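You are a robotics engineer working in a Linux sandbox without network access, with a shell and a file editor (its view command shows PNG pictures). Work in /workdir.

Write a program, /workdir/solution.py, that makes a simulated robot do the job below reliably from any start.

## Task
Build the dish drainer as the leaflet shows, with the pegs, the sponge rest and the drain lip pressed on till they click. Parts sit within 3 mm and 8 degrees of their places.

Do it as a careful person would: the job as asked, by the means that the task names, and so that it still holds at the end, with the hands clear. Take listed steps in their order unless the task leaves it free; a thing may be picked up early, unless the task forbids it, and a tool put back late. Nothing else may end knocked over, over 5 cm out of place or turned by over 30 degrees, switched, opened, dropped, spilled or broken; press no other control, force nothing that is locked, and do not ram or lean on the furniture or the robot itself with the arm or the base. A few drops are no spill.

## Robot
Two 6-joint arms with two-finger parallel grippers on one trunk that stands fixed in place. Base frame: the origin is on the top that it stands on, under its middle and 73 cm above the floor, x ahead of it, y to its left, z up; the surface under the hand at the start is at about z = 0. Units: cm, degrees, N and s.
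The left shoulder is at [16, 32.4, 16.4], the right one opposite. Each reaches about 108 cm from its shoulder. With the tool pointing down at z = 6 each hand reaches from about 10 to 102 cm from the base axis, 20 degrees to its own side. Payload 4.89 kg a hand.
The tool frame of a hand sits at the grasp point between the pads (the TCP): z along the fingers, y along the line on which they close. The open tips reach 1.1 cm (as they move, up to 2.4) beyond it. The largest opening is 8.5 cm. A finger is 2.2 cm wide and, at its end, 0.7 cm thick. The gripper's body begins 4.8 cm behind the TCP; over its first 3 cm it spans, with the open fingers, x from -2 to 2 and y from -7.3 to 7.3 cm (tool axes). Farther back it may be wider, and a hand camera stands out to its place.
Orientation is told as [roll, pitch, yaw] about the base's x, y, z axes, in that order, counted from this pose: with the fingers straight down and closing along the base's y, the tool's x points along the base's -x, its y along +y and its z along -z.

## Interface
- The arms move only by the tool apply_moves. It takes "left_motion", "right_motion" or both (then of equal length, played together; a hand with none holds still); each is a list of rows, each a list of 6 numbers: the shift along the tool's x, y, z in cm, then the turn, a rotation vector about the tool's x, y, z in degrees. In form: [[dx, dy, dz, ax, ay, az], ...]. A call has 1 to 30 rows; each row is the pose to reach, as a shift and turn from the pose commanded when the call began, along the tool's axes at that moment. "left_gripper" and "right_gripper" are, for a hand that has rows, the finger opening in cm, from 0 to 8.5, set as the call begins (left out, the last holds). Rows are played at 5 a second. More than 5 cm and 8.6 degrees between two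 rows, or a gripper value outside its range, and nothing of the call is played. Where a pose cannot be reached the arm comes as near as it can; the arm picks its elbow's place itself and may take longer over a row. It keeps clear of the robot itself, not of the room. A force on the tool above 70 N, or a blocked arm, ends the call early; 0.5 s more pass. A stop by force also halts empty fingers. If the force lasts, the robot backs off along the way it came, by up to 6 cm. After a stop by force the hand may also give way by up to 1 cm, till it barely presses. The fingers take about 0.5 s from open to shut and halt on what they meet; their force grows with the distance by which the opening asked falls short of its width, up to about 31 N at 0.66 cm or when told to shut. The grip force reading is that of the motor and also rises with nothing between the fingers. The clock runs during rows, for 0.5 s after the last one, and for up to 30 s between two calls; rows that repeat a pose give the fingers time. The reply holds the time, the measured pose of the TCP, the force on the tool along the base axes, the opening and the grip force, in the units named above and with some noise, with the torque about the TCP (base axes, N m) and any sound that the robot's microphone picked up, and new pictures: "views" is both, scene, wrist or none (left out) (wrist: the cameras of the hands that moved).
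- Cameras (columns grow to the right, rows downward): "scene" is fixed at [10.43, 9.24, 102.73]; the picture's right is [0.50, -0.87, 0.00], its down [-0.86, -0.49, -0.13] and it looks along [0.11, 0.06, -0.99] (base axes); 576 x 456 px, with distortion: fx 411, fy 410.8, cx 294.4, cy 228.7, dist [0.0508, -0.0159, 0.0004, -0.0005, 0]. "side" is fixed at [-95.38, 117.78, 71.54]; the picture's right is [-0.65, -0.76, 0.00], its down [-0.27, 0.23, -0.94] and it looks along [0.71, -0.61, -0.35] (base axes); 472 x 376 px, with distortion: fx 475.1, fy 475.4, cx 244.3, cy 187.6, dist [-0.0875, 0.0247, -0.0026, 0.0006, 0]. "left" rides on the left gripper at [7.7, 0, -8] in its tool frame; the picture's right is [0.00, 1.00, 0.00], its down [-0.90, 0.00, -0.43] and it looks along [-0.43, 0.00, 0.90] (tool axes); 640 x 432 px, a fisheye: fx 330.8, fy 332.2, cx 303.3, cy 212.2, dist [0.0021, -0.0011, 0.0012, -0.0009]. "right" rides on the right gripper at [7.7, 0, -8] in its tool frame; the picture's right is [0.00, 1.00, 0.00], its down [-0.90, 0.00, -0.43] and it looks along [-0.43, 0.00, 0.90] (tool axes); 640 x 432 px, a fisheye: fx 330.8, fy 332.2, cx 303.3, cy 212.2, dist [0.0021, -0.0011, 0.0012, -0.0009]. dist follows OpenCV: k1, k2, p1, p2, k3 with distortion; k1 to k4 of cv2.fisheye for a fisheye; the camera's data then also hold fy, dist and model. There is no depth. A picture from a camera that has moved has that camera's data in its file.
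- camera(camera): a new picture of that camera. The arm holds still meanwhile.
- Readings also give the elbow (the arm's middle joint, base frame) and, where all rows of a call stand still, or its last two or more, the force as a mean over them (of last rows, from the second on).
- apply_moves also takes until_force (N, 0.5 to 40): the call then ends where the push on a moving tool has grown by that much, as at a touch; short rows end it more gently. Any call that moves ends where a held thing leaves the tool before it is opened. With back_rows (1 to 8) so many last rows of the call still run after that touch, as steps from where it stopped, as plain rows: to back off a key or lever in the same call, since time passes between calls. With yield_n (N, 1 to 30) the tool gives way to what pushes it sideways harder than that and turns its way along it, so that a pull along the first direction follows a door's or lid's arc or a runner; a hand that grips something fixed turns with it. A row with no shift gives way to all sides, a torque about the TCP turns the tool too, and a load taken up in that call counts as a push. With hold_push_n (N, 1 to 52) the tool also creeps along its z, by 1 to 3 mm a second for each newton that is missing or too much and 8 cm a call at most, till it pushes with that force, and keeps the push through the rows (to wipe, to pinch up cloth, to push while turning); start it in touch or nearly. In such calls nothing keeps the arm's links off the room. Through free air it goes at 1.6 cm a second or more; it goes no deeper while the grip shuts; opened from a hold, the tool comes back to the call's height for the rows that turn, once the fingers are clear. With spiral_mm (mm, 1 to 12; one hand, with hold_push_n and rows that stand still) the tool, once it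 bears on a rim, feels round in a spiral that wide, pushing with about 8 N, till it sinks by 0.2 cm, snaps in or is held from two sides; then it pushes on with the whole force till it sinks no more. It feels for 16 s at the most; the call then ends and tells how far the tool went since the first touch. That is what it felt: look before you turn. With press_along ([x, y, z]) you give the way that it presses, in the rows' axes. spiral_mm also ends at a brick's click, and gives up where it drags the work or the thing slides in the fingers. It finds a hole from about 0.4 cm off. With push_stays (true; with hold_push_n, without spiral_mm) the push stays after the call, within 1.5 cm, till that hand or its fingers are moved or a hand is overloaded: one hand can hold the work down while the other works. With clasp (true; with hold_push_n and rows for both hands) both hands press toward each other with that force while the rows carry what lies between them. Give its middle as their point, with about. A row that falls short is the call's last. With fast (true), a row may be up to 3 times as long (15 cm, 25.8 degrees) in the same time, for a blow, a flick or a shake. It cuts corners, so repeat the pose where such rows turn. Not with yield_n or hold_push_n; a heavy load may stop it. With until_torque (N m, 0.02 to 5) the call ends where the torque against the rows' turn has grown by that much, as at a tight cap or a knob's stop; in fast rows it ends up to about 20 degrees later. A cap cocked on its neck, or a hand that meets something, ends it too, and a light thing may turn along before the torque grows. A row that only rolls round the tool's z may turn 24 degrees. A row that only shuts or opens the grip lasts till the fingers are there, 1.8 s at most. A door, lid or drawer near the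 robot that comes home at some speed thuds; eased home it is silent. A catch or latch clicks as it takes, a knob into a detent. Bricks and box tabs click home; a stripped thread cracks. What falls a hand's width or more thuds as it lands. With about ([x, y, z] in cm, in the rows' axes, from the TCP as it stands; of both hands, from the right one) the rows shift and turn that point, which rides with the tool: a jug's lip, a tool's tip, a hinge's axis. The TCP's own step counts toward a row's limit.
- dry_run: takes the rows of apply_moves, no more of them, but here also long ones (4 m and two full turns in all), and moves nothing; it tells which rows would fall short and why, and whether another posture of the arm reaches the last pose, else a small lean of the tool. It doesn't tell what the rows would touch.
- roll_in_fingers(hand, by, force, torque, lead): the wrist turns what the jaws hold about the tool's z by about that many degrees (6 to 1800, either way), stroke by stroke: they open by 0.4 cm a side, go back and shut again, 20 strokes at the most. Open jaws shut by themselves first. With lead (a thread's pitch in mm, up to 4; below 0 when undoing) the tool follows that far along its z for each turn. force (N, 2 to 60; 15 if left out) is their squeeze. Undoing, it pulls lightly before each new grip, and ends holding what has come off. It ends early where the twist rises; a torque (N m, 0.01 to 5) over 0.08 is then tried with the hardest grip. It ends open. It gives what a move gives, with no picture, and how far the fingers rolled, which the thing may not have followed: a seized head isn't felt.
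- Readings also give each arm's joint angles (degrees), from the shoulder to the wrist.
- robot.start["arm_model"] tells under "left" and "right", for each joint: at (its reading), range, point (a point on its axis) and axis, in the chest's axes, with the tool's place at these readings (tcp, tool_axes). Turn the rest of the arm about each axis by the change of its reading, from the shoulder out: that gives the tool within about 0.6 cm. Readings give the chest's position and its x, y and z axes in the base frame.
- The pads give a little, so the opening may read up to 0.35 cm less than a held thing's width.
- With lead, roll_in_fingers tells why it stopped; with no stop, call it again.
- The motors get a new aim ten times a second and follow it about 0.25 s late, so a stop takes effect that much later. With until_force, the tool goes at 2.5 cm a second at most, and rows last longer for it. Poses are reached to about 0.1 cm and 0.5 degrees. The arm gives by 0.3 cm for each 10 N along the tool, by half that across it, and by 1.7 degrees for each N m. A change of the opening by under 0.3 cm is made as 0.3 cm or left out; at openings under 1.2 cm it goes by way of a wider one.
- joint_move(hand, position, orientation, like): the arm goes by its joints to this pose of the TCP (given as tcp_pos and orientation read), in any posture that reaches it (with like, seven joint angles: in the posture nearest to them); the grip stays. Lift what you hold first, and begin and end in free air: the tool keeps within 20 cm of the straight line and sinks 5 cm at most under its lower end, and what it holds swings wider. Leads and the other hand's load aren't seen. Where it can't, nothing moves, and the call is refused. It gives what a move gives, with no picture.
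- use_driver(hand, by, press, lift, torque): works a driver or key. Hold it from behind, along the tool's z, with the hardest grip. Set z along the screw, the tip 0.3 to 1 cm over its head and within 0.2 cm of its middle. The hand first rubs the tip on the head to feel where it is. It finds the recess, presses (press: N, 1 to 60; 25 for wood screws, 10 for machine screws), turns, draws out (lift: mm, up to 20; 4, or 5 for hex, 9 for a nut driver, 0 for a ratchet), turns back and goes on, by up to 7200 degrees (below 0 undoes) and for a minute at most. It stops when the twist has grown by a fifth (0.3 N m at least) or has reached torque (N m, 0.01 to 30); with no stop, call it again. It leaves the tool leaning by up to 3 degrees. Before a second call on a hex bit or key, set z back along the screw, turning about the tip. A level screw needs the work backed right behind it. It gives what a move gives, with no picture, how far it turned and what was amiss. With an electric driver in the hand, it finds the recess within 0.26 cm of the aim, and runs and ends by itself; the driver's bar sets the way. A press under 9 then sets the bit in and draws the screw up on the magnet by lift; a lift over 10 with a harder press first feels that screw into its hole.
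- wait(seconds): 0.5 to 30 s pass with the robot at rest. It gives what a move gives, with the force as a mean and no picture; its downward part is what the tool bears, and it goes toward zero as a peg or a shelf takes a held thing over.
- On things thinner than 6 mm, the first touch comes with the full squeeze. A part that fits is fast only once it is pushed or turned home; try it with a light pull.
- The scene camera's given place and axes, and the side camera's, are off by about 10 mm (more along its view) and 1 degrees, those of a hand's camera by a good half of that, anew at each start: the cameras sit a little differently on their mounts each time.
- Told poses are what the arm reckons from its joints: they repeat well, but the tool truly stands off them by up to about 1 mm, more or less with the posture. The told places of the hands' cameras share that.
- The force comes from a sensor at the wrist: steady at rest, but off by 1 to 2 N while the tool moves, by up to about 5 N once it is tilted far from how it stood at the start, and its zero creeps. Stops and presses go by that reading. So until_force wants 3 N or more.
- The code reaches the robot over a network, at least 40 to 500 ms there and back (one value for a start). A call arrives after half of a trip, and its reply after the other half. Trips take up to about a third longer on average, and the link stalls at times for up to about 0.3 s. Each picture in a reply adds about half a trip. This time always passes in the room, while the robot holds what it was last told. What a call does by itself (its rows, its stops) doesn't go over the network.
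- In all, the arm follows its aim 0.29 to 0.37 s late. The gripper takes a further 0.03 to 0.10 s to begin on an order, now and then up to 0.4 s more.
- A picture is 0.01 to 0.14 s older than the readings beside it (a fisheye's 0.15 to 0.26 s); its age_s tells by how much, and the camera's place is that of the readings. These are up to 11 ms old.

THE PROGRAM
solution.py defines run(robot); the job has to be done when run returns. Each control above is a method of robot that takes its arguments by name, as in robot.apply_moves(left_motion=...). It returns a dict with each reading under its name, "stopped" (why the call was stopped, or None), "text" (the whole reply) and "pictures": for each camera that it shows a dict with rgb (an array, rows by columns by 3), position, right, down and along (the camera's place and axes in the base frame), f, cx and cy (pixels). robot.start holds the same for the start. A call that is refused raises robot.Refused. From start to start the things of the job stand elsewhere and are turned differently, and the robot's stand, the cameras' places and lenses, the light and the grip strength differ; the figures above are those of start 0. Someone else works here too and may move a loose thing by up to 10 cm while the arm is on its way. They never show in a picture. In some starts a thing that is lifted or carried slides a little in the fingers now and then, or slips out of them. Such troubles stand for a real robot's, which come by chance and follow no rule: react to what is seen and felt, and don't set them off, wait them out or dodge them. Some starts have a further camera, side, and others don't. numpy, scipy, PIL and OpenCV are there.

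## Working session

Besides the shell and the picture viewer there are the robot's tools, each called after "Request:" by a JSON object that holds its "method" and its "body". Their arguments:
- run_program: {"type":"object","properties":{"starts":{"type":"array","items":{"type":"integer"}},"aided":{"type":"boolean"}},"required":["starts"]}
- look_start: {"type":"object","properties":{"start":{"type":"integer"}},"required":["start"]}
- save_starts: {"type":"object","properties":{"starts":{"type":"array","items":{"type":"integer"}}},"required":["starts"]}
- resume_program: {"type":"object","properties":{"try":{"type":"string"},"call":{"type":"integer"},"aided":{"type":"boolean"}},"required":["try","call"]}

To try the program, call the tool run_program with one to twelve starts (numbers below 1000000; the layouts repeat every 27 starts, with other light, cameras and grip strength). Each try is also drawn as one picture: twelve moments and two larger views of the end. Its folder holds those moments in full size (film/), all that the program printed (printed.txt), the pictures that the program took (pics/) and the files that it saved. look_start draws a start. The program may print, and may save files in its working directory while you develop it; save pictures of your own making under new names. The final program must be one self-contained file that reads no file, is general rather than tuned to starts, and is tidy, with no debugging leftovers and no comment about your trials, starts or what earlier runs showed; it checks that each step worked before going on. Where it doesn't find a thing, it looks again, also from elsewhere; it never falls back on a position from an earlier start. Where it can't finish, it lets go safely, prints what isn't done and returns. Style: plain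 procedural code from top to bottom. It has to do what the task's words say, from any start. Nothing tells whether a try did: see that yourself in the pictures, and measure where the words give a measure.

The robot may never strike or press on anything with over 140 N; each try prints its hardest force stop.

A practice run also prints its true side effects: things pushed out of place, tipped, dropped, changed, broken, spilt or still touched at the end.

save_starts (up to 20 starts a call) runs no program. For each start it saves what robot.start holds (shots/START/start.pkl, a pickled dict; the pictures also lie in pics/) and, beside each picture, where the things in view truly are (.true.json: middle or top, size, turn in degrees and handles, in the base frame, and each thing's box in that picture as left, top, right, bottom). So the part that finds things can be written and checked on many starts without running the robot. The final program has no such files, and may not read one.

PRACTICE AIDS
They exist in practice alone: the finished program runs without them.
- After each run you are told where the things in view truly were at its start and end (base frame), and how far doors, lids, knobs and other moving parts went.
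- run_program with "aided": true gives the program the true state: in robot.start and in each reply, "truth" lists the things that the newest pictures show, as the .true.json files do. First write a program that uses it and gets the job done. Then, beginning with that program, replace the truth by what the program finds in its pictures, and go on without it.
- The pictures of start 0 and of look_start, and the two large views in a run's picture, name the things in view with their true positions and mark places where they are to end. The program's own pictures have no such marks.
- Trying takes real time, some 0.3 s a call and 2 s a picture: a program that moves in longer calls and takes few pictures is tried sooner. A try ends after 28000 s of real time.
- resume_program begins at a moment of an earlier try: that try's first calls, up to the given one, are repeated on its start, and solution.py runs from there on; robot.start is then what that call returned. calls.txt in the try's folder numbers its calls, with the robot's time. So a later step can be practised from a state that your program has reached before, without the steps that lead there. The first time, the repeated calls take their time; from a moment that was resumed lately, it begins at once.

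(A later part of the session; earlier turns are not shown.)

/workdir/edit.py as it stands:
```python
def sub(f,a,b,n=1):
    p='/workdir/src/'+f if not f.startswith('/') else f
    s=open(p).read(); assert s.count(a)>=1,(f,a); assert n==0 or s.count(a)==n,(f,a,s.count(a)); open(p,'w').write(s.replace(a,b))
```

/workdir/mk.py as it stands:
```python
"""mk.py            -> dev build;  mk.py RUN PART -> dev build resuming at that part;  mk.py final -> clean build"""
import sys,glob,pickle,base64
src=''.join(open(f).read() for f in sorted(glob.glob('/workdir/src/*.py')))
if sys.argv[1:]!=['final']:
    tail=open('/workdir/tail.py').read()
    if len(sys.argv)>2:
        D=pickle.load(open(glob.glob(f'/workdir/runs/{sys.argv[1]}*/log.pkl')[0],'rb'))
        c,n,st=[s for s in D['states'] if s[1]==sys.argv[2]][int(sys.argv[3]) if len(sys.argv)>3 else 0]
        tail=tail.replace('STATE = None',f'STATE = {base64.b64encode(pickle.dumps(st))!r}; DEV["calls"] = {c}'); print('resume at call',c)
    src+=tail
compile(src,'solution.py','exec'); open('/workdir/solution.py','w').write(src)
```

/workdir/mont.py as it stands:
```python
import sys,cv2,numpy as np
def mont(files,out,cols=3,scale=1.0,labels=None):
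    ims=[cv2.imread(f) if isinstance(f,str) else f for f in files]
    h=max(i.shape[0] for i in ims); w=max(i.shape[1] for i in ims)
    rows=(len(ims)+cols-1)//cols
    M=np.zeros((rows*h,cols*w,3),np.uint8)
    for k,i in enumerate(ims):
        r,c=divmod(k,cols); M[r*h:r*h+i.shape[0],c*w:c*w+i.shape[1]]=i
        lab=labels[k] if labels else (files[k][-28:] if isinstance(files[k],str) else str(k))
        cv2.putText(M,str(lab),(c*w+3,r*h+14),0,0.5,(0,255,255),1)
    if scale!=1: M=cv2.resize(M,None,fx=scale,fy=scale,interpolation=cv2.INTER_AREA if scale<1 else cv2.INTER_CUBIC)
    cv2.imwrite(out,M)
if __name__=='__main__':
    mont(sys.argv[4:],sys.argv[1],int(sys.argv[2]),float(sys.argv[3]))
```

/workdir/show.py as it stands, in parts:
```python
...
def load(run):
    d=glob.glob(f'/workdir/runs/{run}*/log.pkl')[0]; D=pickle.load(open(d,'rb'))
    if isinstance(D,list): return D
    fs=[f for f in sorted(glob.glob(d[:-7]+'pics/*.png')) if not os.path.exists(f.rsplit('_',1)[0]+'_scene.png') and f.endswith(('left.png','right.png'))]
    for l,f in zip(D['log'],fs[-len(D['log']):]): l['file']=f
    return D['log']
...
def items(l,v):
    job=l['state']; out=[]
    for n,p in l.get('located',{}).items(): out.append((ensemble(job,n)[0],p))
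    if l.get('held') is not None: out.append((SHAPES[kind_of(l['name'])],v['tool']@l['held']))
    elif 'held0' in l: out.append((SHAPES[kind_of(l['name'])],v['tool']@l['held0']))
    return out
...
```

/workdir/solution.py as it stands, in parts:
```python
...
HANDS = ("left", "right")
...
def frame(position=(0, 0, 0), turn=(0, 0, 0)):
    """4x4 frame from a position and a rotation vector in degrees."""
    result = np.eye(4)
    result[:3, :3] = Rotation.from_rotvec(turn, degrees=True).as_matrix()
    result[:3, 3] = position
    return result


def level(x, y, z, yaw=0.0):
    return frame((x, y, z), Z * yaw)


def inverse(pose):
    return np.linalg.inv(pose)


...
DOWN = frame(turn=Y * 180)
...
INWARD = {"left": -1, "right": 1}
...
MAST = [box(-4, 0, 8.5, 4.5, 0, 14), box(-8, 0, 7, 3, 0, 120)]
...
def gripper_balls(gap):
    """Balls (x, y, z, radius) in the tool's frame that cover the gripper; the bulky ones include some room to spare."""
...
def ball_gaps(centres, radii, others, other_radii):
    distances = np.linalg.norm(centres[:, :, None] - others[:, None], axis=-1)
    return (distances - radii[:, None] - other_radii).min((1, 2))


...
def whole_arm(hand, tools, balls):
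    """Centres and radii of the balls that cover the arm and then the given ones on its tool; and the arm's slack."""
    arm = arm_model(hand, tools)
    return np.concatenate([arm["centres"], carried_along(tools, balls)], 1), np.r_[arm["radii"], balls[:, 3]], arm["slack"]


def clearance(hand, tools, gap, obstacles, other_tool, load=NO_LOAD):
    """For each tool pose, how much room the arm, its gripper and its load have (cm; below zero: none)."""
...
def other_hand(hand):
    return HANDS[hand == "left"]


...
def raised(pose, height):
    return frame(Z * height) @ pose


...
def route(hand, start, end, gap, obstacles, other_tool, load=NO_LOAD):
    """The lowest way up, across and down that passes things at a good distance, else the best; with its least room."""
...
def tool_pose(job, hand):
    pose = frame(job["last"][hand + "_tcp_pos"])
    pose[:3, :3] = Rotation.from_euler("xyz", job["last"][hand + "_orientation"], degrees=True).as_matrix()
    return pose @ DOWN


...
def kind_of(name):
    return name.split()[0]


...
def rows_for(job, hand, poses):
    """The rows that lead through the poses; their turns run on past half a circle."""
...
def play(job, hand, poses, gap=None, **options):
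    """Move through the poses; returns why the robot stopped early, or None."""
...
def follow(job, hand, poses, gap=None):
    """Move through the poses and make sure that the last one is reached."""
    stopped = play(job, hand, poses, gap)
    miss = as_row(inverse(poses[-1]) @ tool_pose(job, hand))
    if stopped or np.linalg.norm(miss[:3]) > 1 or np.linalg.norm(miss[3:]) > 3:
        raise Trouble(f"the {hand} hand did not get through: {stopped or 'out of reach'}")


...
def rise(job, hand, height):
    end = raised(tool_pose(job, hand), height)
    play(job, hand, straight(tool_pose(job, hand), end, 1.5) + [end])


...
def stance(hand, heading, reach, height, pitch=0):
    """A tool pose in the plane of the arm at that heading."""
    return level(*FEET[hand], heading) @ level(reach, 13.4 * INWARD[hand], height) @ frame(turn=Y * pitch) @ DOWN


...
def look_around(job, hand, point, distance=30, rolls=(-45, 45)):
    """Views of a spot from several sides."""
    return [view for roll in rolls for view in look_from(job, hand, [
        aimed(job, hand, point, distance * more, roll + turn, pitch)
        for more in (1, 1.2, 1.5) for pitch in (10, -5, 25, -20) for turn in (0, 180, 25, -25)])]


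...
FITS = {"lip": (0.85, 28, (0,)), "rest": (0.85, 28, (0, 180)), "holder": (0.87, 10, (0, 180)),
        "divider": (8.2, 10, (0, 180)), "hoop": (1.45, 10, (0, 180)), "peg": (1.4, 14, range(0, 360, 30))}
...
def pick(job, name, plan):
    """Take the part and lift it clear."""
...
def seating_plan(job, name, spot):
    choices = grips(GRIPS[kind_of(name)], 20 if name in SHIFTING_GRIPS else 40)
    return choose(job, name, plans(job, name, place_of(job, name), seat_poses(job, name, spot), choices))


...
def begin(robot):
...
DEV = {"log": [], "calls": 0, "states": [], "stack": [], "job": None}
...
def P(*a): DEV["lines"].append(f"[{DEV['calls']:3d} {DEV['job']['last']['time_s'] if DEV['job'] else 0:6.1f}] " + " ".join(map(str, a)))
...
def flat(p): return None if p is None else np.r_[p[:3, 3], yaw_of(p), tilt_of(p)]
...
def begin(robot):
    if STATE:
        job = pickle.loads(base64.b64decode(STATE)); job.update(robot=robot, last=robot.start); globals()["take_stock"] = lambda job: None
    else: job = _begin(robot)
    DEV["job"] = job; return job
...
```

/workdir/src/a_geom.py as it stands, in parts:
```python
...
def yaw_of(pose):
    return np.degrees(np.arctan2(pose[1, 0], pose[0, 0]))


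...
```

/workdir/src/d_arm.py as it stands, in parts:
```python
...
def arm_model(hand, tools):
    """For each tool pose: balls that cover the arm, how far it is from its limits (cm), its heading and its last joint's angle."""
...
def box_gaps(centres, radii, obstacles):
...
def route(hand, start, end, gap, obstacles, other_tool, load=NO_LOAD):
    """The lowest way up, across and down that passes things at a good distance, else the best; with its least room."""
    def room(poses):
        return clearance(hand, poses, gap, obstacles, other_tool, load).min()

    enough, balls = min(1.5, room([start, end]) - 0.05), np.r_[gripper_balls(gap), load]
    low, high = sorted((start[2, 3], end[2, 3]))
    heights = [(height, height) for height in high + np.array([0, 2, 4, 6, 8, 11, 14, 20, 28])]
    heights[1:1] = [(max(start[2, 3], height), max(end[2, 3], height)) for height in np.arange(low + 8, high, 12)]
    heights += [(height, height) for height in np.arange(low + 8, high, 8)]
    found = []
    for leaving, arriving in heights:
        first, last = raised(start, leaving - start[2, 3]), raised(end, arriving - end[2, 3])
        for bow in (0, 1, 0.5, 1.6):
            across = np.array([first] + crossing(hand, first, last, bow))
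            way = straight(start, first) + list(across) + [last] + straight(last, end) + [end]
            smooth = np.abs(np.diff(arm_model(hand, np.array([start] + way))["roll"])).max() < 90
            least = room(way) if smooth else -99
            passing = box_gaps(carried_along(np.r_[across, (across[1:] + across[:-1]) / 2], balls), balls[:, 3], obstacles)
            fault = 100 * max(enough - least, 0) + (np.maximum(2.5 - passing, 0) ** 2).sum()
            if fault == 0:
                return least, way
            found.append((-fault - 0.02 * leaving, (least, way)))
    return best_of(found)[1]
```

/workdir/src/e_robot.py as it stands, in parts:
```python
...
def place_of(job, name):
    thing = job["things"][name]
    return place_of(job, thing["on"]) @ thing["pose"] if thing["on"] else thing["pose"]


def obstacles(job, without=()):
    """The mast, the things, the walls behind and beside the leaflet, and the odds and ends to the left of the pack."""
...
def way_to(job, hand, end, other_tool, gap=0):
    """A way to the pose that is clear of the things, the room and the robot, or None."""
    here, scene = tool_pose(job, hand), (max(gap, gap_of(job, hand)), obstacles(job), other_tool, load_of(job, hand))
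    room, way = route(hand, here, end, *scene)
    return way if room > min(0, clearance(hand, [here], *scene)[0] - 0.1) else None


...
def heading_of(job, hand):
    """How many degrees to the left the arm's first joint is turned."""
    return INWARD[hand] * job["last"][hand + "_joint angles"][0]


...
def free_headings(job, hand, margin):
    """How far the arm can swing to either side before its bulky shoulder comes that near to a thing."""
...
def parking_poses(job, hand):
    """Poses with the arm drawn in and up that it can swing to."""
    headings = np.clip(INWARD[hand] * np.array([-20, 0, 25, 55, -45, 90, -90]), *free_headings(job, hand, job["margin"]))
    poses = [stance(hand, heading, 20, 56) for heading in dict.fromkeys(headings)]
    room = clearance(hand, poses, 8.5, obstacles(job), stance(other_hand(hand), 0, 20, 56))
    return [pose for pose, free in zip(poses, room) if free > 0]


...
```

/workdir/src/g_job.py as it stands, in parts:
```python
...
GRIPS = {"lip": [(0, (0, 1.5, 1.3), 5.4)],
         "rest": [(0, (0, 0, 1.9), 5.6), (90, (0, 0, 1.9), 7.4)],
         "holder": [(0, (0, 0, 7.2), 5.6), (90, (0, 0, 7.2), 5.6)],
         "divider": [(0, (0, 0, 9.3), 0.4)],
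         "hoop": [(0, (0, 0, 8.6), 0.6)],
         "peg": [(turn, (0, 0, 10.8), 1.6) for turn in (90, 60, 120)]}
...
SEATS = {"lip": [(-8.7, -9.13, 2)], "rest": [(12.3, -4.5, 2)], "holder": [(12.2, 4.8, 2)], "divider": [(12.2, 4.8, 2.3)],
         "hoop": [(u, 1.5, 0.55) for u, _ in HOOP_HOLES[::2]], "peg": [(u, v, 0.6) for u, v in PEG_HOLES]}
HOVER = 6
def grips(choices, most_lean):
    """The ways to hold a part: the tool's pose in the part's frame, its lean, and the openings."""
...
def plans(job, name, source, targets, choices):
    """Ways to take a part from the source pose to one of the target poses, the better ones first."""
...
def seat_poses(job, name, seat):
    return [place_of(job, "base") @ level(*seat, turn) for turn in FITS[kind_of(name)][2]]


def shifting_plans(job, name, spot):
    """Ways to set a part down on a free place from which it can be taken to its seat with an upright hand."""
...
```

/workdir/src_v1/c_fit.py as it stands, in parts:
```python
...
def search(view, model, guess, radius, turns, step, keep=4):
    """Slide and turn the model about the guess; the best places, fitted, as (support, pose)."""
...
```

View /workdir/v/a.png

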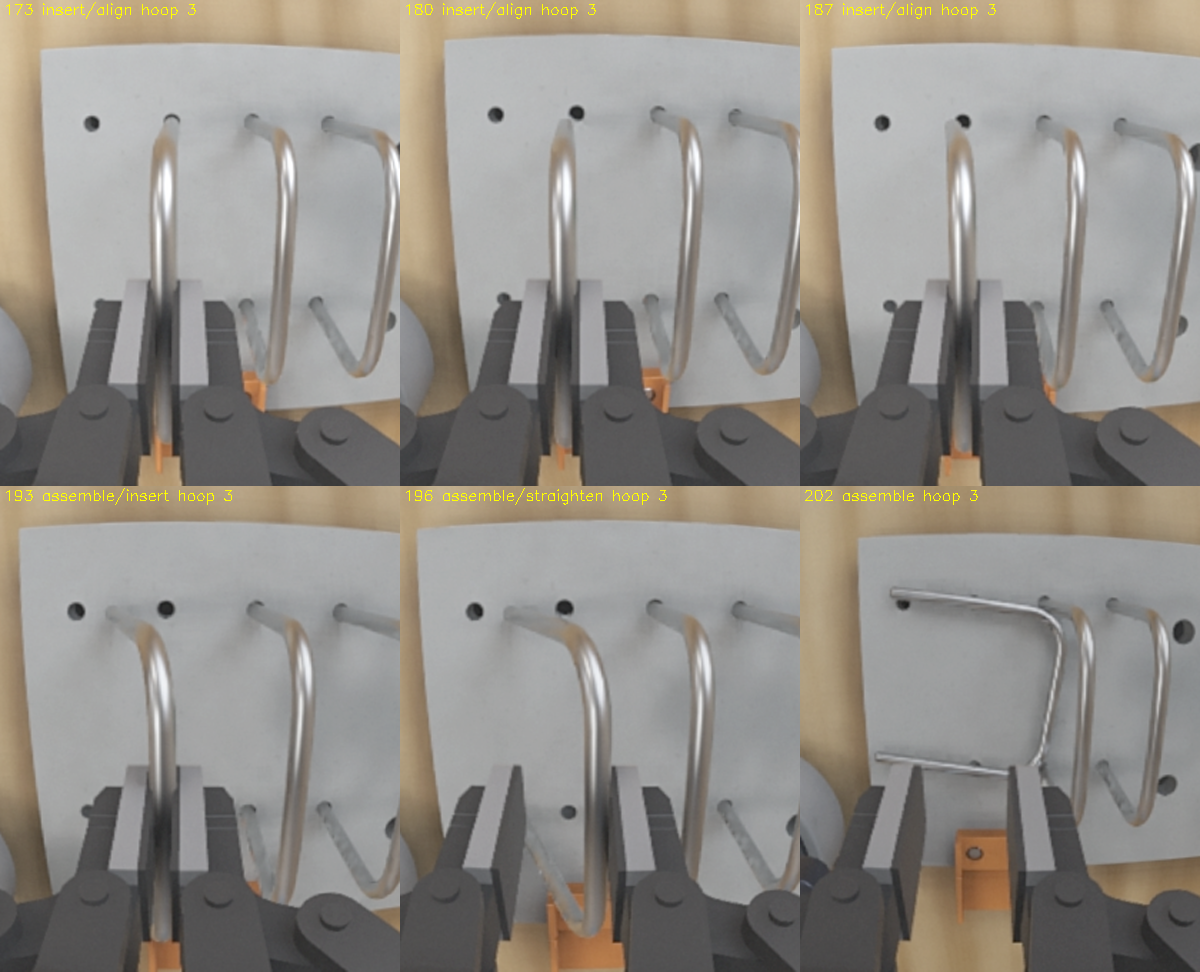

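```bash
cd /workdir && cat > exp_tail.py <<'E'

import pickle,re
def run(robot):
    job = begin(robot); out=[]
    job["things"]["leaflet"]["pose"]=level(58,16,0,-90)
    rng=np.random.default_rng(0)
    def test(hand,end):
        other=tool_pose(job,other_hand(hand))
        room,way=route(hand,tool_pose(job,hand),raised(end,10),6,[(np.eye(4),MAST)],other)
        way=way[::-1][::len(way)//12+1][::-1]+[end]
        t=robot.dry_run(**{hand+"_motion":rows_for(job,hand,way)})["text"]
        out.append((hand,end,other,room,len(way),t))
    for hand in HANDS:
        o=other_hand(hand)
        for h in HANDS: follow(job,h,route(h,tool_pose(job,h),stance(h,-INWARD[h]*20,20,56),8.5,[],tool_pose(job,other_hand(h)))[1],6)
        for ph in (-20,-60,25):
            follow(job,o,route(o,tool_pose(job,o),stance(o,INWARD[o]*ph,20,56),8.5,[],tool_pose(job,hand))[1])
            n=0
            while n<(60 if hand=="left" else 25):
                p=np.array([rng.uniform(2,32),INWARD[hand]*rng.uniform(-45,35),rng.choice([2,6,11])])
                end=level(*p,rng.uniform(-180,180))@frame(turn=Y*rng.choice([0,0,10,-10,20,-20,40,-40]))@DOWN
                c=clearance(hand,[end],6,[(np.eye(4),MAST)],tool_pose(job,o))[0]
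                big=clearance(hand,[end],6,[(np.eye(4),[m+[[-5],[5]] for m in MAST])],tool_pose(job,o))[0]
                a=whole_arm(hand,end[None],gripper_balls(6)); g=ball_gaps(a[0],a[1],*whole_arm(o,tool_pose(job,o)[None],gripper_balls(8.5))[:2])[0]
                if c>-1 and (big<0 or g<6 or (a[2][0]<3 and rng.random()<.1)): test(hand,end); n+=1
    pickle.dump(out,open("dry.pkl","wb"))
E
python mk.py final && cat exp_tail.py >> solution.py
```

```text
(no output)
```

Request:
{"method": "run_program", "body": {"starts": [15]}}

```text
start 15: the program ran to its end; ended at 88 s after 265 calls; force stops 0; side effects: none; picture: runs/020_start15/film.png
truly, at the start (base frame, cm): drainer base middle [19.6, -0.4, 1.5], turned -98.0 degrees; plate hoop middle [36.0, 36.9, 4.8], turned -91.0 degrees; plate hoop middle [35.9, 33.3, 4.8], turned -91.0 degrees; plate hoop middle [35.9, 29.7, 4.8], turned -91.0 degrees; plate hoop middle [35.9, 26.1, 4.8], turned -91.0 degrees; cutlery holder middle [23.2, -25.6, 4.3], turned 24.0 degrees; cutlery divider middle [39.9, -28.9, 5.4], turned -76.0 degrees; bottle peg middle [45.0, 36.8, 6.3], turned 89.0 degrees; bottle peg middle [44.9, 33.2, 6.3], turned 89.0 degrees; bottle peg middle [44.9, 29.6, 6.3], turned 89.0 degrees; bottle peg middle [44.9, 26.0, 6.3], turned 89.0 degrees; sponge rest middle [37.0, -18.7, 1.4], turned 140.0 degrees; drain lip middle [26.1, -35.2, 0.8], turned 35.0 degrees; drainer leaflet middle [54.1, -2.1, 13.3], turned -94.0 degrees; slotted block middle [39.9, -28.9, 1.2], turned -76.0 degrees; packing block middle [38.5, 31.5, 1.6], turned -91.0 degrees
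truly, at the end (base frame, cm): drainer base middle [19.6, -0.4, 1.5], turned -98.0 degrees; plate hoop middle [36.0, 36.9, 4.8], turned -91.0 degrees; plate hoop middle [35.9, 33.3, 4.8], turned -91.0 degrees; plate hoop middle [35.9, 29.7, 4.8], turned -91.0 degrees; plate hoop middle [35.9, 26.1, 4.8], turned -91.0 degrees; cutlery holder middle [23.2, -25.6, 4.3], turned 24.0 degrees; cutlery divider middle [39.9, -28.9, 5.4], turned -76.0 degrees; bottle peg middle [45.0, 36.8, 6.3], turned 89.0 degrees; bottle peg middle [44.9, 33.2, 6.3], turned 89.0 degrees; bottle peg middle [44.9, 29.6, 6.3], turned 89.0 degrees; bottle peg middle [44.9, 26.0, 6.3], turned 89.0 degrees; sponge rest middle [37.0, -18.7, 1.4], turned 140.0 degrees; drain lip middle [26.1, -35.2, 0.8], turned 35.0 degrees
```

```bash
cd /workdir && cp runs/020_start15/dry.pkl . && cat > t17.py <<'E'
from dev import *
import re
D=pickle.load(open('dry.pkl','rb')); R=[]
for hand,end,other,room,n,t in D:
    m=re.search(r'short: row ([\d, ]+) \(row \d+: ([^;]*); short by ([\d.]+) cm',t)
    rows=[int(x) for x in m[1].split(',')] if m else []
    why=m[2][-12:] if m else 'ok'
    c,r,sl=whole_arm(hand,end[None],gripper_balls(6)); oc,orr,_=whole_arm(other_hand(hand),other[None],gripper_balls(8.5))
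    gm=np.array([box_gaps(c[:,[k]],r[[k]],[(np.eye(4),MAST)])[0] for k in range(len(r))])
    go=(np.linalg.norm(c[0][:,None]-oc[0],axis=-1)-r[:,None]-orr); i,j=np.unravel_index(go.argmin(),go.shape)
    R.append((why,n in rows,hand,gm.min(),gm.argmin(),go.min(),i,j,sl[0],float(m[3]) if m else 0,room,c[0][gm.argmin()],c[0][i]))
if __name__=='__main__':
  from collections import Counter
  print(Counter((r[0],r[1]) for r in R))
  for r in sorted(R,key=lambda r:(r[0],r[3])):
    if r[0]!='ok' and r[1]: print(r[0],r[2][0],'mast %.1f #%d other %.1f #%d/%d slack %.1f short %.1f room %.1f'%r[3:11],r[11].round(0),r[12].round(0))
  print('ok, near mast:',[(r[2][0],round(r[3],1),int(r[4])) for r in sorted(R,key=lambda r:r[3]) if r[0]=='ok'][:30])
  print('ok, near other:',[(round(r[5],1),int(r[6]),int(r[7])) for r in sorted(R,key=lambda r:r[5]) if r[0]=='ok'][:30])
E
python t17.py | sed 's/np.float64//g' | cut -c1-900 | awk 'NR==1 || NR%2==0 || /^ok/'
```

```text
Counter({('ok', False): 215, ('he other arm', True): 20, ('he other arm', False): 9, ("robot's body", True): 8, ('he shoulder)', True): 2, ('he shoulder)', False): 1})
he other arm l mast -0.5 #64 other -0.0 #28/6 slack 14.1 short 4.3 room -4.5 [ 6. -5. 14.] [ 17. -16.  31.]
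he other arm l mast 1.1 #24 other 4.0 #31/3 slack 19.5 short 1.4 room -2.2 [10.  1. 17.] [  8. -16.  10.]
he other arm l mast 1.8 #10 other -0.3 #31/3 slack 6.0 short 5.3 room -0.9 [ 8.  9. 46.] [ 23. -32.  16.]
he other arm l mast 2.7 #10 other 2.4 #31/3 slack 8.0 short 4.4 room -3.8 [ 2. 14. 51.] [ 15. -29.  22.]
he other arm l mast 3.3 #10 other 0.1 #28/4 slack 2.4 short 4.5 room -0.2 [ 8. 11. 48.] [ 28. -27.  22.]
he other arm l mast 4.3 #10 other 0.9 #32/3 slack 15.7 short 5.2 room -1.7 [ 4. 15. 52.] [ 20. -19.  16.]
he other arm l mast 5.7 #24 other 0.8 #31/3 slack 17.3 short 2.0 room -1.7 [13. -3. 21.] [ 17. -18.  12.]
he other arm l mast 7.0 #65 other 3.0 #28/7 slack 17.4 short 3.7 room -1.8 [14. -7. 13.] [ 17. -12.  32.]
he other arm l mast 7.3 #10 other 2.4 #34/3 slack 11.5 short 7.0 room -3.1 [ 2. 19. 54.] [ 13. -25.  20.]
he other arm l mast 8.4 #10 other 3.6 #27/6 slack 17.5 short 4.7 room -1.8 [ 2. 20. 55.] [ 18. -12.  29.]
he shoulder) l mast -0.3 #24 other 1.5 #28/8 slack 13.4 short 6.4 room -6.4 [-3. -8. 34.] [ -2. -19.  37.]
robot's body l mast -0.2 #42 other 11.5 #35/3 slack 12.5 short 2.9 room -0.2 [ 5. -4.  1.] [ 9. -7. 14.]
robot's body r mast 15.3 #27 other 34.7 #28/5 slack -0.6 short 4.5 room -1.8 [ 16. -20.  21.] [ 17. -18.  22.]
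robot's body l mast 15.9 #3 other 37.2 #10/49 slack 1.6 short 8.3 room -0.3 [ 6. 29. 16.] [ 0. 29. 59.]
robot's body l mast 15.9 #3 other 32.3 #9/10 slack -0.3 short 11.6 room -2.9 [ 4. 29. 16.] [-2. 30. 52.]
ok, near mast: [('r', (-0.9), 35), ('l', (-0.8), 31), ('l', (-0.6), 64), ('l', (-0.6), 65), ('l', (-0.4), 34), ('r', (-0.4), 35), ('l', (-0.3), 50), ('r', (-0.3), 10), ('l', (-0.2), 65), ('l', (0.1), 35), ('l', (0.1), 24), ('l', (0.2), 10), ('l', (0.2), 65), ('l', (0.2), 65), ('l', (0.2), 35), ('l', (0.4), 10), ('l', (0.5), 65), ('l', (0.5), 65), ('l', (0.6), 35), ('l', (0.8), 24), ('l', (0.8), 24), ('l', (0.8), 49), ('l', (1.0), 50), ('l', (1.0), 65), ('l', (1.2), 65), ('r', (1.2), 24), ('r', (1.7), 35), ('l', (1.9), 25), ('l', (1.9), 10), ('r', (2.1), 50)]
ok, near other: [((-0.2), 34, 3), ((-0.1), 35, 3), ((0.7), 34, 3), ((1.0), 34, 4), ((1.4), 65, 3), ((1.8), 31, 3), ((1.9), 27, 4), ((2.0), 50, 3), ((2.2), 27, 5), ((2.3), 50, 3), ((2.3), 50, 3), ((2.4), 31, 3), ((2.8), 34, 4), ((3.0), 32, 3), ((3.0), 34, 3), ((3.1), 65, 3), ((3.2), 32, 3), ((3.3), 28, 3), ((3.4), 50, 1), ((3.5), 34, 3), ((3.6), 34, 3), ((3.6), 32, 3), ((3.6), 50, 3), ((3.7), 34, 3), ((3.9), 65, 3), ((4.2), 49, 3), ((4.2), 50, 4), ((4.4), 27, 4), ((4.4), 32, 4), ((4.5), 35, 3)]
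```

```bash
cd /workdir && cat > t18.py <<'E'
from show import *
run=sys.argv[1]
D=pickle.load(open(glob.glob(f'runs/{run}/log.pkl')[0],'rb')); c,name,job=D['states'][0]
job['last']=[l for l in D['log'] if l['call']<=c][-1]['last']
print({k:np.r_[v['pose'][:2,3],yaw_of(v['pose'])].round(1).tolist() for k,v in job['things'].items() if not v['on']})
for h in HANDS: print(h,heading_of(job,h),free_headings(job,h,.5),[round(arm_model(h,p[None])['heading'][0]) for p in parking_poses(job,h)], tool_pose(job,h)[:3,3])
t0=time.time()
for label,gen in (('seat',plans(job,name,place_of(job,name),seat_poses(job,name,SEATS[name][0]),grips(GRIPS[name],20))),('shift',shifting_plans(job,name,SEATS[name][0]))):
  for p in islice(gen,14):
    h=p['hand']; end=raised(place_of(job,name)@p['pose'],HOVER)
    print(label,h,p['lean'],p['width'],'park',round(arm_model(other_hand(h),p['parked'][None])['heading'][0]),p['target'][:2,3],'aside',bool(way_to(job,other_hand(h),p['parked'],tool_pose(job,h))),'way %.1f'%route(h,tool_pose(job,h),end,p['open'],obstacles(job),p['parked'])[0],'%.0fs'%(time.time()-t0))
E
python t18.py 019_start1; sed -n '48,58p' runs/019_start1/calls.txt
```

```text
{'base': [31.9, 15.8, -89.2], 'leaflet': [56.4, 11.4, -90.4], 'pack': [41.2, 42.8, -94.7], 'holder': [13.4, 11.0, 23.3], 'rest': [36.0, -5.2, 96.3], 'lip': [15.5, -24.0, -165.5], 'stand': [39.8, -15.9, 123.6]}
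left 18.4 (np.float64(-180.6), np.float64(217.4)) [20, 0, -25, -55, 45, -90, 90] [36.95 42.04 50.04]
right -19.5 (np.float64(-149.5), np.float64(149.5)) [-20, 0, 25, -45] [ 29.39 -36.22  56.  ]
shift right 10 0.3 park 20 [ 22. -18.] aside True way -0.3 3s
shift right 10 0.3 park 20 [ 22. -18.] aside True way -0.3 4s
shift right 10 0.3 park 20 [ 22. -18.] aside True way -0.3 6s
shift right 10 0.3 park 20 [ 22. -18.] aside True way -0.3 7s
shift right 10 0.3 park 20 [ 18. -14.] aside True way -0.3 10s
shift right 10 0.3 park 20 [ 18. -14.] aside True way -0.3 12s
shift right 10 0.3 park 20 [ 18. -14.] aside True way -0.3 14s
shift right 10 0.3 park 20 [ 18. -14.] aside True way -0.3 16s
shift right 10 0.3 park 20 [ 26. -22.] aside True way -0.3 19s
shift right 10 0.3 park 20 [ 26. -22.] aside True way -0.3 20s
shift right 10 0.3 park 20 [ 26. -22.] aside True way -0.3 22s
shift right 10 0.3 park 20 [ 26. -22.] aside True way -0.3 24s
shift right 10 0.3 park 20 [ 22. -14.] aside True way -0.3 26s
shift right 10 0.3 park 20 [ 22. -14.] aside True way -0.3 28s
48 220.8 s apply_moves
49 224.7 s apply_moves
50 225.7 s apply_moves
51 256.8 s apply_moves
52 280.9 s apply_moves
53 286.6 s apply_moves
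54 287.7 s apply_moves
55 304.6 s apply_moves
56 311.6 s apply_moves
57 312.6 s apply_moves
58 338.2 s apply_moves
```

```bash
cd /workdir && cat > t19.py <<'E'
from show import *
run=sys.argv[1]
D=pickle.load(open(glob.glob(f'runs/{run}/log.pkl')[0],'rb')); c,name,job=D['states'][0]
job['last']=[l for l in D['log'] if l['call']<=c][-1]['last']
p=next(shifting_plans(job,name,SEATS[name][0])); h=p['hand']; end=raised(place_of(job,name)@p['pose'],HOVER)
room,way=route(h,tool_pose(job,h),end,p['open'],obstacles(job),p['parked'])
balls=gripper_balls(p['open']); C,R,S=whole_arm(h,np.array(way),balls); hp=slice(-len(balls)-3,None)
A=arm_model(h,np.array(way))
for k,w in enumerate(way): print(w[:3,3].round(1),'slack %.1f obst %.1f self %.1f roll %.0f'%(S[k],box_gaps(C[[k],3:],R[3:],obstacles(job))[0],ball_gaps(C[[k],hp],R[hp],C[[k],:11],R[:11])[0],A['roll'][k]))
E
python t19.py 019_start1 | tail -22
```

```text
[ 28.7 -35.4  17.2] slack 8.9 obst 6.7 self 3.9 roll -5
[ 28.1 -34.7  17.2] slack 8.7 obst 6.8 self 3.7 roll -10
[ 27.4 -33.9  17.2] slack 8.6 obst 6.9 self 3.6 roll -15
[ 26.8 -33.1  17.2] slack 8.5 obst 7.1 self 3.7 roll -20
[ 26.1 -32.3  17.2] slack 8.5 obst 7.2 self 3.8 roll -24
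[ 25.5 -31.5  17.2] slack 8.5 obst 7.5 self 4.1 roll -28
[ 24.8 -30.8  17.2] slack 8.6 obst 7.7 self 4.4 roll -32
[ 24.2 -30.   17.2] slack 8.7 obst 8.0 self 4.8 roll -36
[ 23.5 -29.2  17.2] slack 8.8 obst 8.4 self 5.2 roll -40
[ 22.9 -28.4  17.2] slack 9.0 obst 8.7 self 5.7 roll -43
[ 22.2 -27.6  17.2] slack 9.2 obst 9.2 self 6.3 roll -46
[ 21.6 -26.9  17.2] slack 9.4 obst 8.2 self 6.7 roll -50
[ 20.9 -26.1  17.2] slack 9.6 obst 6.5 self 7.0 roll -53
[ 20.3 -25.3  17.2] slack 9.9 obst 4.9 self 7.2 roll -56
[ 19.6 -24.5  17.2] slack 10.2 obst 3.4 self 7.5 roll -59
[ 19.  -23.7  17.2] slack 10.5 obst 2.1 self 7.8 roll -62
[ 18.3 -23.   17.2] slack 10.8 obst 0.8 self 8.1 roll -66
[ 17.6 -22.2  17.2] slack 11.1 obst -0.3 self 8.5 roll -69
[ 17.6 -22.2  17.2] slack 11.1 obst -0.3 self 8.5 roll -69
[ 17.6 -22.2  13.2] slack 8.3 obst 0.6 self 7.3 roll -69
[ 17.6 -22.2   9.2] slack 5.0 obst 2.1 self 7.0 roll -69
[ 17.6 -22.2   9.2] slack 5.0 obst 2.1 self 7.0 roll -69
```

```bash
cd /workdir && cp -r src src_v2 && python - <<'E'
from edit import sub
sub('d_arm.py','''    heights += [(height, height) for height in np.arange(low + 8, high, 8)]''','''    heights += [(height, height) for height in np.r_[np.arange(low + 8, high, 8), low + 5, low + 2] if height < high]''')
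E
cat > drop_tail.py <<'E'

def build(job):
    rng = np.random.default_rng(int(abs(place_of(job, "base")[0, 3]) * 1000)); DEV["drops"] = []
    for name in ["lip", "rest", "holder", "divider", "hoop 1", "peg 1", "hoop 2", "peg 2", "hoop 3", "peg 3"]:
        DEV["part"] = name; P("=====", name)
        try:
            spot = SEATS[kind_of(name)][int(name[-1]) if name[-1].isdigit() else 0]
            plan = seating_plan(job, name, spot)
            if not plan: continue
            hand = plan["hand"]; pick(job, name, plan)
            way = way_to(job, hand, raised(plan["target"], FITS[kind_of(name)][0] + 1.5) @ inverse(job["held"]["pose"]), tool_pose(job, other_hand(hand)))
            k = rng.integers(1, len(way) - 1); play(job, hand, way[:k])
            held, job["held"] = job["held"], None
            play(job, hand, way[k:k + 4], plan["open"] + 1 if plan["open"] < 7 else 8.5)
            place = tool_pose(job, hand) @ held["pose"]
            rise(job, hand, 6)
            views = look_around(job, hand, place[:3, 3] * (1, 1, 0), 32, (-70, 0, 70))
            for v in views: v["entry"].update(drop=name, place=place)
            T = [t for t in job["last"].get("truth", []) if t["name"].endswith(kind_of(name))]
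            P("DROPPED", name, flat(place), len(views), [(t["centre"], t["yaw"], t["tilt"]) for t in T if t["tilt"] > 5 or len(T) == 1])
        except Trouble: rise(job, hand, 6)
E
python mk.py && cat drop_tail.py >> solution.py
```

```text
(no output)
```

Request:
{"method": "run_program", "body": {"starts": [5,6,19,20], "aided": true}}

```text
start 5: the program ran to its end; ended at 549 s after 208 calls; force stops 0; side effects: none; picture: runs/021_start5/film.png
truly, at the start (base frame, cm): drainer base middle [25.6, -2.7, 1.5], turned 162.0 degrees; plate hoop middle [28.8, 34.5, 4.8], turned -98.0 degrees; plate hoop middle [28.3, 31.0, 4.8], turned -98.0 degrees; plate hoop middle [27.8, 27.4, 4.8], turned -98.0 degrees; plate hoop middle [27.3, 23.8, 4.8], turned -98.0 degrees; cutlery holder middle [36.2, -22.8, 4.3], turned 128.0 degrees; cutlery divider middle [22.0, -30.1, 5.4], turned -75.0 degrees; bottle peg middle [37.7, 33.3, 6.3], turned 82.0 degrees; bottle peg middle [37.2, 29.7, 6.3], turned 82.0 degrees; bottle peg middle [36.7, 26.2, 6.3], turned 82.0 degrees; bottle peg middle [36.2, 22.6, 6.3], turned 82.0 degrees; sponge rest middle [10.1, -28.6, 1.4], turned 50.0 degrees; drain lip middle [41.2, -36.0, 0.8], turned -18.0 degrees; drainer leaflet middle [56.4, 2.2, 13.3], turned -89.0 degrees; packing block middle [30.6, 28.8, 1.6], turned -98.0 degrees; slotted block middle [22.0, -30.1, 1.2], turned -75.0 degrees
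truly, at the end (base frame, cm): drainer base middle [25.6, -2.7, 1.5], turned 162.0 degrees; plate hoop middle [28.8, 34.5, 4.8], turned -98.0 degrees; plate hoop middle [28.3, 31.0, 4.8], turned -98.0 degrees; plate hoop middle [38.4, 20.4, 2.4], turned 132.0 degrees; plate hoop middle [27.3, 23.8, 4.8], turned -98.0 degrees; cutlery holder middle [36.1, -22.8, 4.3], turned 129.0 degrees; cutlery divider middle [24.7, -33.3, 2.1], turned 105.0 degrees; bottle peg middle [34.0, 5.1, 2.3], turned 141.0 degrees; bottle peg middle [37.3, 29.7, 6.3], turned 68.0 degrees; bottle peg middle [29.6, 15.3, 5.9], turned 39.0 degrees; bottle peg middle [36.2, 22.6, 6.3], turned 68.0 degrees; sponge rest middle [10.2, -28.6, 1.4], turned 49.0 degrees; drain lip middle [46.2, -40.3, 0.8], turned -7.0 degrees
[ 39  170.3] TROUBLE lip in pick the lip is not where it was
[208  548.5] END mm li447 re344 ho305 di326/112 ho289/76 ho281/76 ho276/76 ho276/76 pe162/106 pe94/106 pe189/106 pe135/106
[208  548.5] END cpu 121

start 6: the program ran to its end; ended at 626 s after 217 calls; force stops 0; side effects: none; picture: runs/021_start6/film.png
truly, at the start (base frame, cm): drainer base middle [29.1, 2.7, 1.5], turned -13.0 degrees; plate hoop middle [24.3, 34.3, 4.8], turned -104.0 degrees; plate hoop middle [23.5, 30.8, 4.8], turned -104.0 degrees; plate hoop middle [22.6, 27.3, 4.8], turned -104.0 degrees; plate hoop middle [21.7, 23.8, 4.8], turned -104.0 degrees; cutlery holder middle [40.6, -19.9, 4.3], turned 128.0 degrees; cutlery divider middle [29.1, -20.0, 5.4], turned -112.0 degrees; bottle peg middle [33.1, 32.1, 6.3], turned 76.0 degrees; bottle peg middle [32.2, 28.6, 6.3], turned 76.0 degrees; bottle peg middle [31.3, 25.1, 6.3], turned 76.0 degrees;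 bottle peg middle [30.4, 21.6, 6.3], turned 76.0 degrees; sponge rest middle [33.7, -33.1, 1.4], turned 86.0 degrees; drain lip middle [24.7, -36.6, 0.8], turned 79.0 degrees; drainer leaflet middle [60.4, 5.9, 13.3], turned -88.0 degrees; packing block middle [25.5, 28.4, 1.6], turned -104.0 degrees; slotted block middle [29.1, -20.0, 1.2], turned -112.0 degrees
truly, at the end (base frame, cm): drainer base middle [29.1, 2.7, 1.5], turned -13.0 degrees; plate hoop middle [25.1, 25.1, 3.5], turned 16.0 degrees; plate hoop middle [22.5, 27.5, 3.8], turned 61.0 degrees; plate hoop middle [19.4, 22.2, 4.7], turned 70.0 degrees; plate hoop middle [21.7, 23.9, 4.9], turned -104.0 degrees; cutlery holder middle [41.7, -14.5, 5.0], turned 115.0 degrees; cutlery divider middle [22.1, -17.6, 2.6], turned -109.0 degrees; bottle peg middle [33.7, 37.0, 2.7], turned -66.0 degrees; bottle peg middle [30.2, 17.0, 0.7], turned 129.0 degrees; bottle peg middle [37.8, 18.7, 1.3], turned 75.0 degrees; bottle peg middle [30.4, 21.6, 6.3], turned 74.0 degrees; sponge rest middle [34.7, -26.9, 1.4], turned 111.0 degrees; drain lip middle [18.5, -5.3, 2.3], turned -14.0 degrees
[217  625.6] END mm li12/33 re232 ho192/21 di303/93 ho153/111 ho157/111 ho168/111 ho184/111 pe115/89 pe192/89 pe138/89 pe207/89
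[217  625.6] END cpu 125

start 19: the program ran to its end; ended at 599 s after 215 calls; force stops 0; side effects: none; picture: runs/021_start19/film.png
truly, at the start (base frame, cm): drainer base middle [19.6, 5.2, 1.5], turned 76.0 degrees; plate hoop middle [32.8, 41.7, 4.8], turned -113.0 degrees; plate hoop middle [31.4, 38.4, 4.8], turned -113.0 degrees; plate hoop middle [29.9, 35.1, 4.8], turned -113.0 degrees; plate hoop middle [28.5, 31.8, 4.8], turned -113.0 degrees; cutlery holder middle [39.0, -19.5, 4.3], turned 162.0 degrees; cutlery divider middle [28.4, -28.7, 5.4], turned -52.0 degrees; bottle peg middle [41.1, 38.1, 6.3], turned 67.0 degrees; bottle peg middle [39.6, 34.8, 6.3], turned 67.0 degrees; bottle peg middle [38.2, 31.5, 6.3], turned 67.0 degrees; bottle peg middle [36.8, 28.2, 6.3], turned 67.0 degrees; sponge rest middle [42.0, 0.8, 1.4], turned 129.0 degrees; drain lip middle [9.9, -18.7, 0.8], turned -32.0 degrees; drainer leaflet middle [60.3, 12.7, 13.3], turned -89.0 degrees; packing block middle [33.0, 35.8, 1.6], turned -113.0 degrees; filter housing middle [34.0, 59.9, 6.2], turned 90.0 degrees
truly, at the end (base frame, cm): drainer base middle [19.6, 5.2, 1.5], turned 76.0 degrees; plate hoop middle [14.0, -9.1, 2.4], turned 76.0 degrees; plate hoop middle [21.5, 11.1, 2.8], turned -77.0 degrees; plate hoop middle [22.9, 25.7, 0.5], turned 109.0 degrees; plate hoop middle [28.5, 31.8, 4.8], turned -113.0 degrees; cutlery holder middle [39.1, -19.2, 4.3], turned 163.0 degrees; cutlery divider middle [22.3, 28.2, 0.2], turned 18.0 degrees; bottle peg middle [31.1, 4.6, 1.7], turned 5.0 degrees; bottle peg middle [53.1, 39.5, 0.7], turned -17.0 degrees; bottle peg middle [39.4, 16.4, 0.7], turned 40.0 degrees;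 bottle peg middle [36.8, 28.2, 6.3], turned 67.0 degrees; sponge rest middle [35.3, 7.6, 1.4], turned 106.0 degrees; drain lip middle [17.3, -14.6, 0.8], turned 10.0 degrees
[215  598.6] END mm li130 re120 ho430 di131/90 ho30/97 ho55/97 ho86/97 ho102/85 pe166/99 pe89/99 pe169/99 pe95/99
[215  598.6] END cpu 122

start 20: the program ran to its end; ended at 310 s after 90 calls; force stops 0; side effects: dd hoop0 is still touched; picture: runs/021_start20/film.png
truly, at the start (base frame, cm): drainer base middle [27.3, 9.5, 1.5], turned 0.0 degrees; plate hoop middle [21.1, 33.4, 4.8], turned -87.0 degrees; plate hoop middle [21.3, 29.8, 4.8], turned -87.0 degrees; plate hoop middle [21.5, 26.2, 4.8], turned -87.0 degrees; plate hoop middle [21.7, 22.6, 4.8], turned -87.0 degrees; cutlery holder middle [17.7, -10.9, 4.3], turned -65.0 degrees; cutlery divider middle [29.2, -29.2, 5.4], turned -57.0 degrees; bottle peg middle [30.1, 33.9, 6.3], turned 93.0 degrees; bottle peg middle [30.3, 30.3, 6.3], turned 93.0 degrees; bottle peg middle [30.5, 26.7, 6.3], turned 93.0 degrees; bottle peg middle [30.7, 23.1, 6.3], turned 93.0 degrees; sponge rest middle [38.7, -17.6, 1.4], turned -116.0 degrees; drain lip middle [18.1, -31.9, 0.8], turned -151.0 degrees; drainer leaflet middle [60.6, 8.6, 13.3], turned -92.0 degrees; slotted block middle [29.2, -29.2, 1.2], turned -57.0 degrees; packing block middle [24.0, 28.1, 1.6], turned -87.0 degrees
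truly, at the end (base frame, cm): drainer base middle [27.3, 9.5, 1.5], turned 0.0 degrees; plate hoop middle [21.1, 33.3, 9.5], turned -87.0 degrees; plate hoop middle [21.3, 29.8, 4.8], turned -87.0 degrees; plate hoop middle [21.5, 26.2, 4.8], turned -87.0 degrees; plate hoop middle [21.7, 22.6, 4.8], turned -87.0 degrees; cutlery holder middle [28.6, 1.7, 6.3], turned -77.0 degrees; cutlery divider middle [28.6, -8.8, 0.2], turned -143.0 degrees; bottle peg middle [30.1, 33.9, 6.3], turned 93.0 degrees; bottle peg middle [30.3, 30.3, 6.3], turned 93.0 degrees; bottle peg middle [30.5, 26.7, 6.3], turned 93.0 degrees; bottle peg middle [30.7, 23.1, 6.3], turned 93.0 degrees; sponge rest middle [39.4, -11.4, 1.4], turned -107.0 degrees; drain lip middle [18.1, -31.9, 0.8], turned -151.0 degrees; packing block middle [24.0, 28.1, 1.6], turned -87.0 degrees; filter housing middle [34.0, 59.9, 6.2], turned 90.0 degrees; spout collar middle [19.5, 61.3, 0.4], turned 90.0 degrees
Traceback (most recent call last):
  File "solution.py", line 1429, in run
    try: _run(Counting(robot)); verdict(DEV["job"])
         ~~~~^^^^^^^^^^^^^^^^^
  File "solution.py", line 1327, in run
    build(job)
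    ~~~~~^^^^^
  File "solution.py", line 1446, in build
    k = rng.integers(1, len(way) - 1); play(job, hand, way[:k])
                        ~~~^^^^^
TypeError: object of type 'NoneType' has no len()

[ 42  185.2] TROUBLE rest in pick the rest is not between the fingers
[ 90  310.2] END cpu 109
```

```bash
cd /workdir && grep -h DROPPED runs/021*/full.txt | cut -c14-220; cat > t20.py <<'E'
from show import *
def cases(run):
    out={}
    for l in load(run):
        if 'drop' in l: out.setdefault(l['drop'],[]).append(l)
    return out
if __name__=='__main__':
    ims=[];tags=[]
    for run in sys.argv[1:]:
        for n,ls in cases(run).items():
            if kind_of(n) in('hoop','peg','divider'):
                l=ls[min(1,len(ls)-1)]; im=cv2.imread(l['file'])[40:340,130:490]; ims.append(cv2.resize((255*(im/255.)**.75).astype(np.uint8),(240,200),interpolation=cv2.INTER_AREA)); tags.append(run[9:]+' '+n)
    mont(ims,'v/a.png',5,1,tags)
E
python t20.py 021_start5 021_start6 021_start19
```

```text
DROPPED lip [22.01 -9.61  6.29 45.4   0.22] 3 [([17.3, -14.6, 0.8], 10.0, 0)]
DROPPED rest [26.98 16.07  4.4  76.2   0.14] 3 [([35.3, 7.6, 1.4], 107.0, 0)]
DROPPED holder [32.81 -8.16  6.34 73.5   0.14] 3 [([39.1, -19.2, 4.3], 163.0, 0)]
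DROPPED divider [  17.88   18.2    12.06 -103.7     0.32] 3 [([19.0, 23.6, 2.1], -104.0, 113)]
DROPPED hoop 1 [  15.69   -4.55    3.52 -103.3     0.1 ] 3 [([14.0, -9.1, 2.4], 76.0, 97)]
DROPPED peg 1 [ 23.6    4.63  11.79 166.2    0.14] 3 []
DROPPED hoop 2 [  16.61   -1.18    9.81 -103.8     0.22] 3 [([14.0, -9.1, 2.4], 76.0, 97), ([21.5, 11.1, 2.8], -77.0, 85)]
DROPPED peg 2 [  33.37   28.66   16.09 -135.1     0.41] 3 [([31.1, 4.6, 1.7], 6.0, 99), ([53.1, 39.5, 0.7], -17.0, 89)]
DROPPED hoop 3 [  20.07    9.48   13.02 -106.      0.36] 3 [([14.0, -9.1, 2.4], 76.0, 97), ([21.5, 11.1, 2.8], -77.0, 85), ([22.9, 25.7, 0.5], 109.0, 89)]
DROPPED peg 3 [  26.74   12.93   16.02 -156.5     0.  ] 3 [([31.1, 4.6, 1.7], 5.0, 99), ([53.1, 39.5, 0.7], -17.0, 89), ([39.4, 16.4, 0.7], 40.0, 89)]
DROPPED holder [39.52 14.36  6.33  0.3   0.32] 3 [([28.6, 1.7, 6.3], -77.0, 0)]
DROPPED divider [ 36.58   2.56  12.01 165.2    0.1 ] 3 [([28.6, -8.8, 0.2], -143.0, 90)]
DROPPED rest [ 11.15 -21.05   6.38  34.77   0.19] 3 [([10.2, -28.6, 1.4], 49.0, 0)]
DROPPED holder [ 33.27 -20.39   6.43  54.3    0.2 ] 3 [([36.1, -22.8, 4.3], 129.0, 0)]
DROPPED divider [ 20.54 -25.89  11.91 142.9    0.51] 3 [([24.7, -33.3, 2.1], 105.0, 112)]
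DROPPED hoop 1 [  30.2    24.86   15.99 -120.6     0.22] 3 []
DROPPED peg 1 [  26.56    1.14    3.51 -168.3     0.  ] 3 [([34.0, 5.1, 2.3], 141.0, 106)]
DROPPED hoop 2 [  29.32   19.66   16.21 -128.7     0.6 ] 3 []
DROPPED peg 2 [  31.44   19.04   16.06 -128.7     0.22] 3 [([34.0, 5.1, 2.3], 141.0, 106)]
DROPPED hoop 3 [  28.03   12.34   13.17 -144.3     0.22] 3 [([38.4, 20.4, 2.4], 132.0, 76)]
DROPPED peg 3 [  24.75    8.37   16.02 -175.2     0.14] 3 [([34.0, 5.1, 2.3], 141.0, 106)]
DROPPED lip [ 18.66  -4.43   4.36 -12.33   0.28] 3 [([18.5, -5.3, 2.3], -14.0, 33)]
DROPPED rest [ 37.25 -17.45  12.32 130.4    0.14] 3 [([34.7, -26.9, 1.4], 111.0, 0)]
DROPPED holder [41.83  1.17  6.36 -5.4   0.14] 3 [([41.7, -14.5, 5.0], 115.0, 21)]
DROPPED divider [ 33.08 -12.38  12.04  98.4    0.22] 3 [([22.1, -17.6, 2.6], -109.0, 93)]
DROPPED hoop 1 [  21.9    20.29   13.14 -148.5     0.2 ] 3 [([25.1, 25.1, 3.5], 26.0, 90)]
DROPPED peg 1 [  32.52   26.56   16.16 -118.8     0.51] 3 [([33.7, 37.0, 2.7], -66.0, 111)]
DROPPED hoop 2 [  23.11   18.27   13.   -148.5     0.36] 3 [([25.1, 25.1, 3.5], 33.0, 90), ([22.1, 27.6, 6.3], -97.0, 54)]
DROPPED peg 2 [  34.93   11.55   16.04 -148.      0.31] 3 [([33.7, 37.0, 2.7], -66.0, 111), ([30.2, 17.0, 0.7], 130.0, 89)]
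DROPPED hoop 3 [  22.94   25.53   16.13 -111.72    0.22] 3 [([25.1, 25.1, 3.5], 19.0, 90), ([22.5, 27.5, 3.8], 61.0, 94), ([19.4, 22.2, 4.7], 70.0, 111)]
DROPPED peg 3 [  32.56   11.45   16.06 -148.6     0.2 ] 3 [([33.7, 37.0, 2.7], -66.0, 111), ([30.2, 17.0, 0.7], 129.0, 89), ([37.8, 18.7, 1.3], 75.0, 96)]
```

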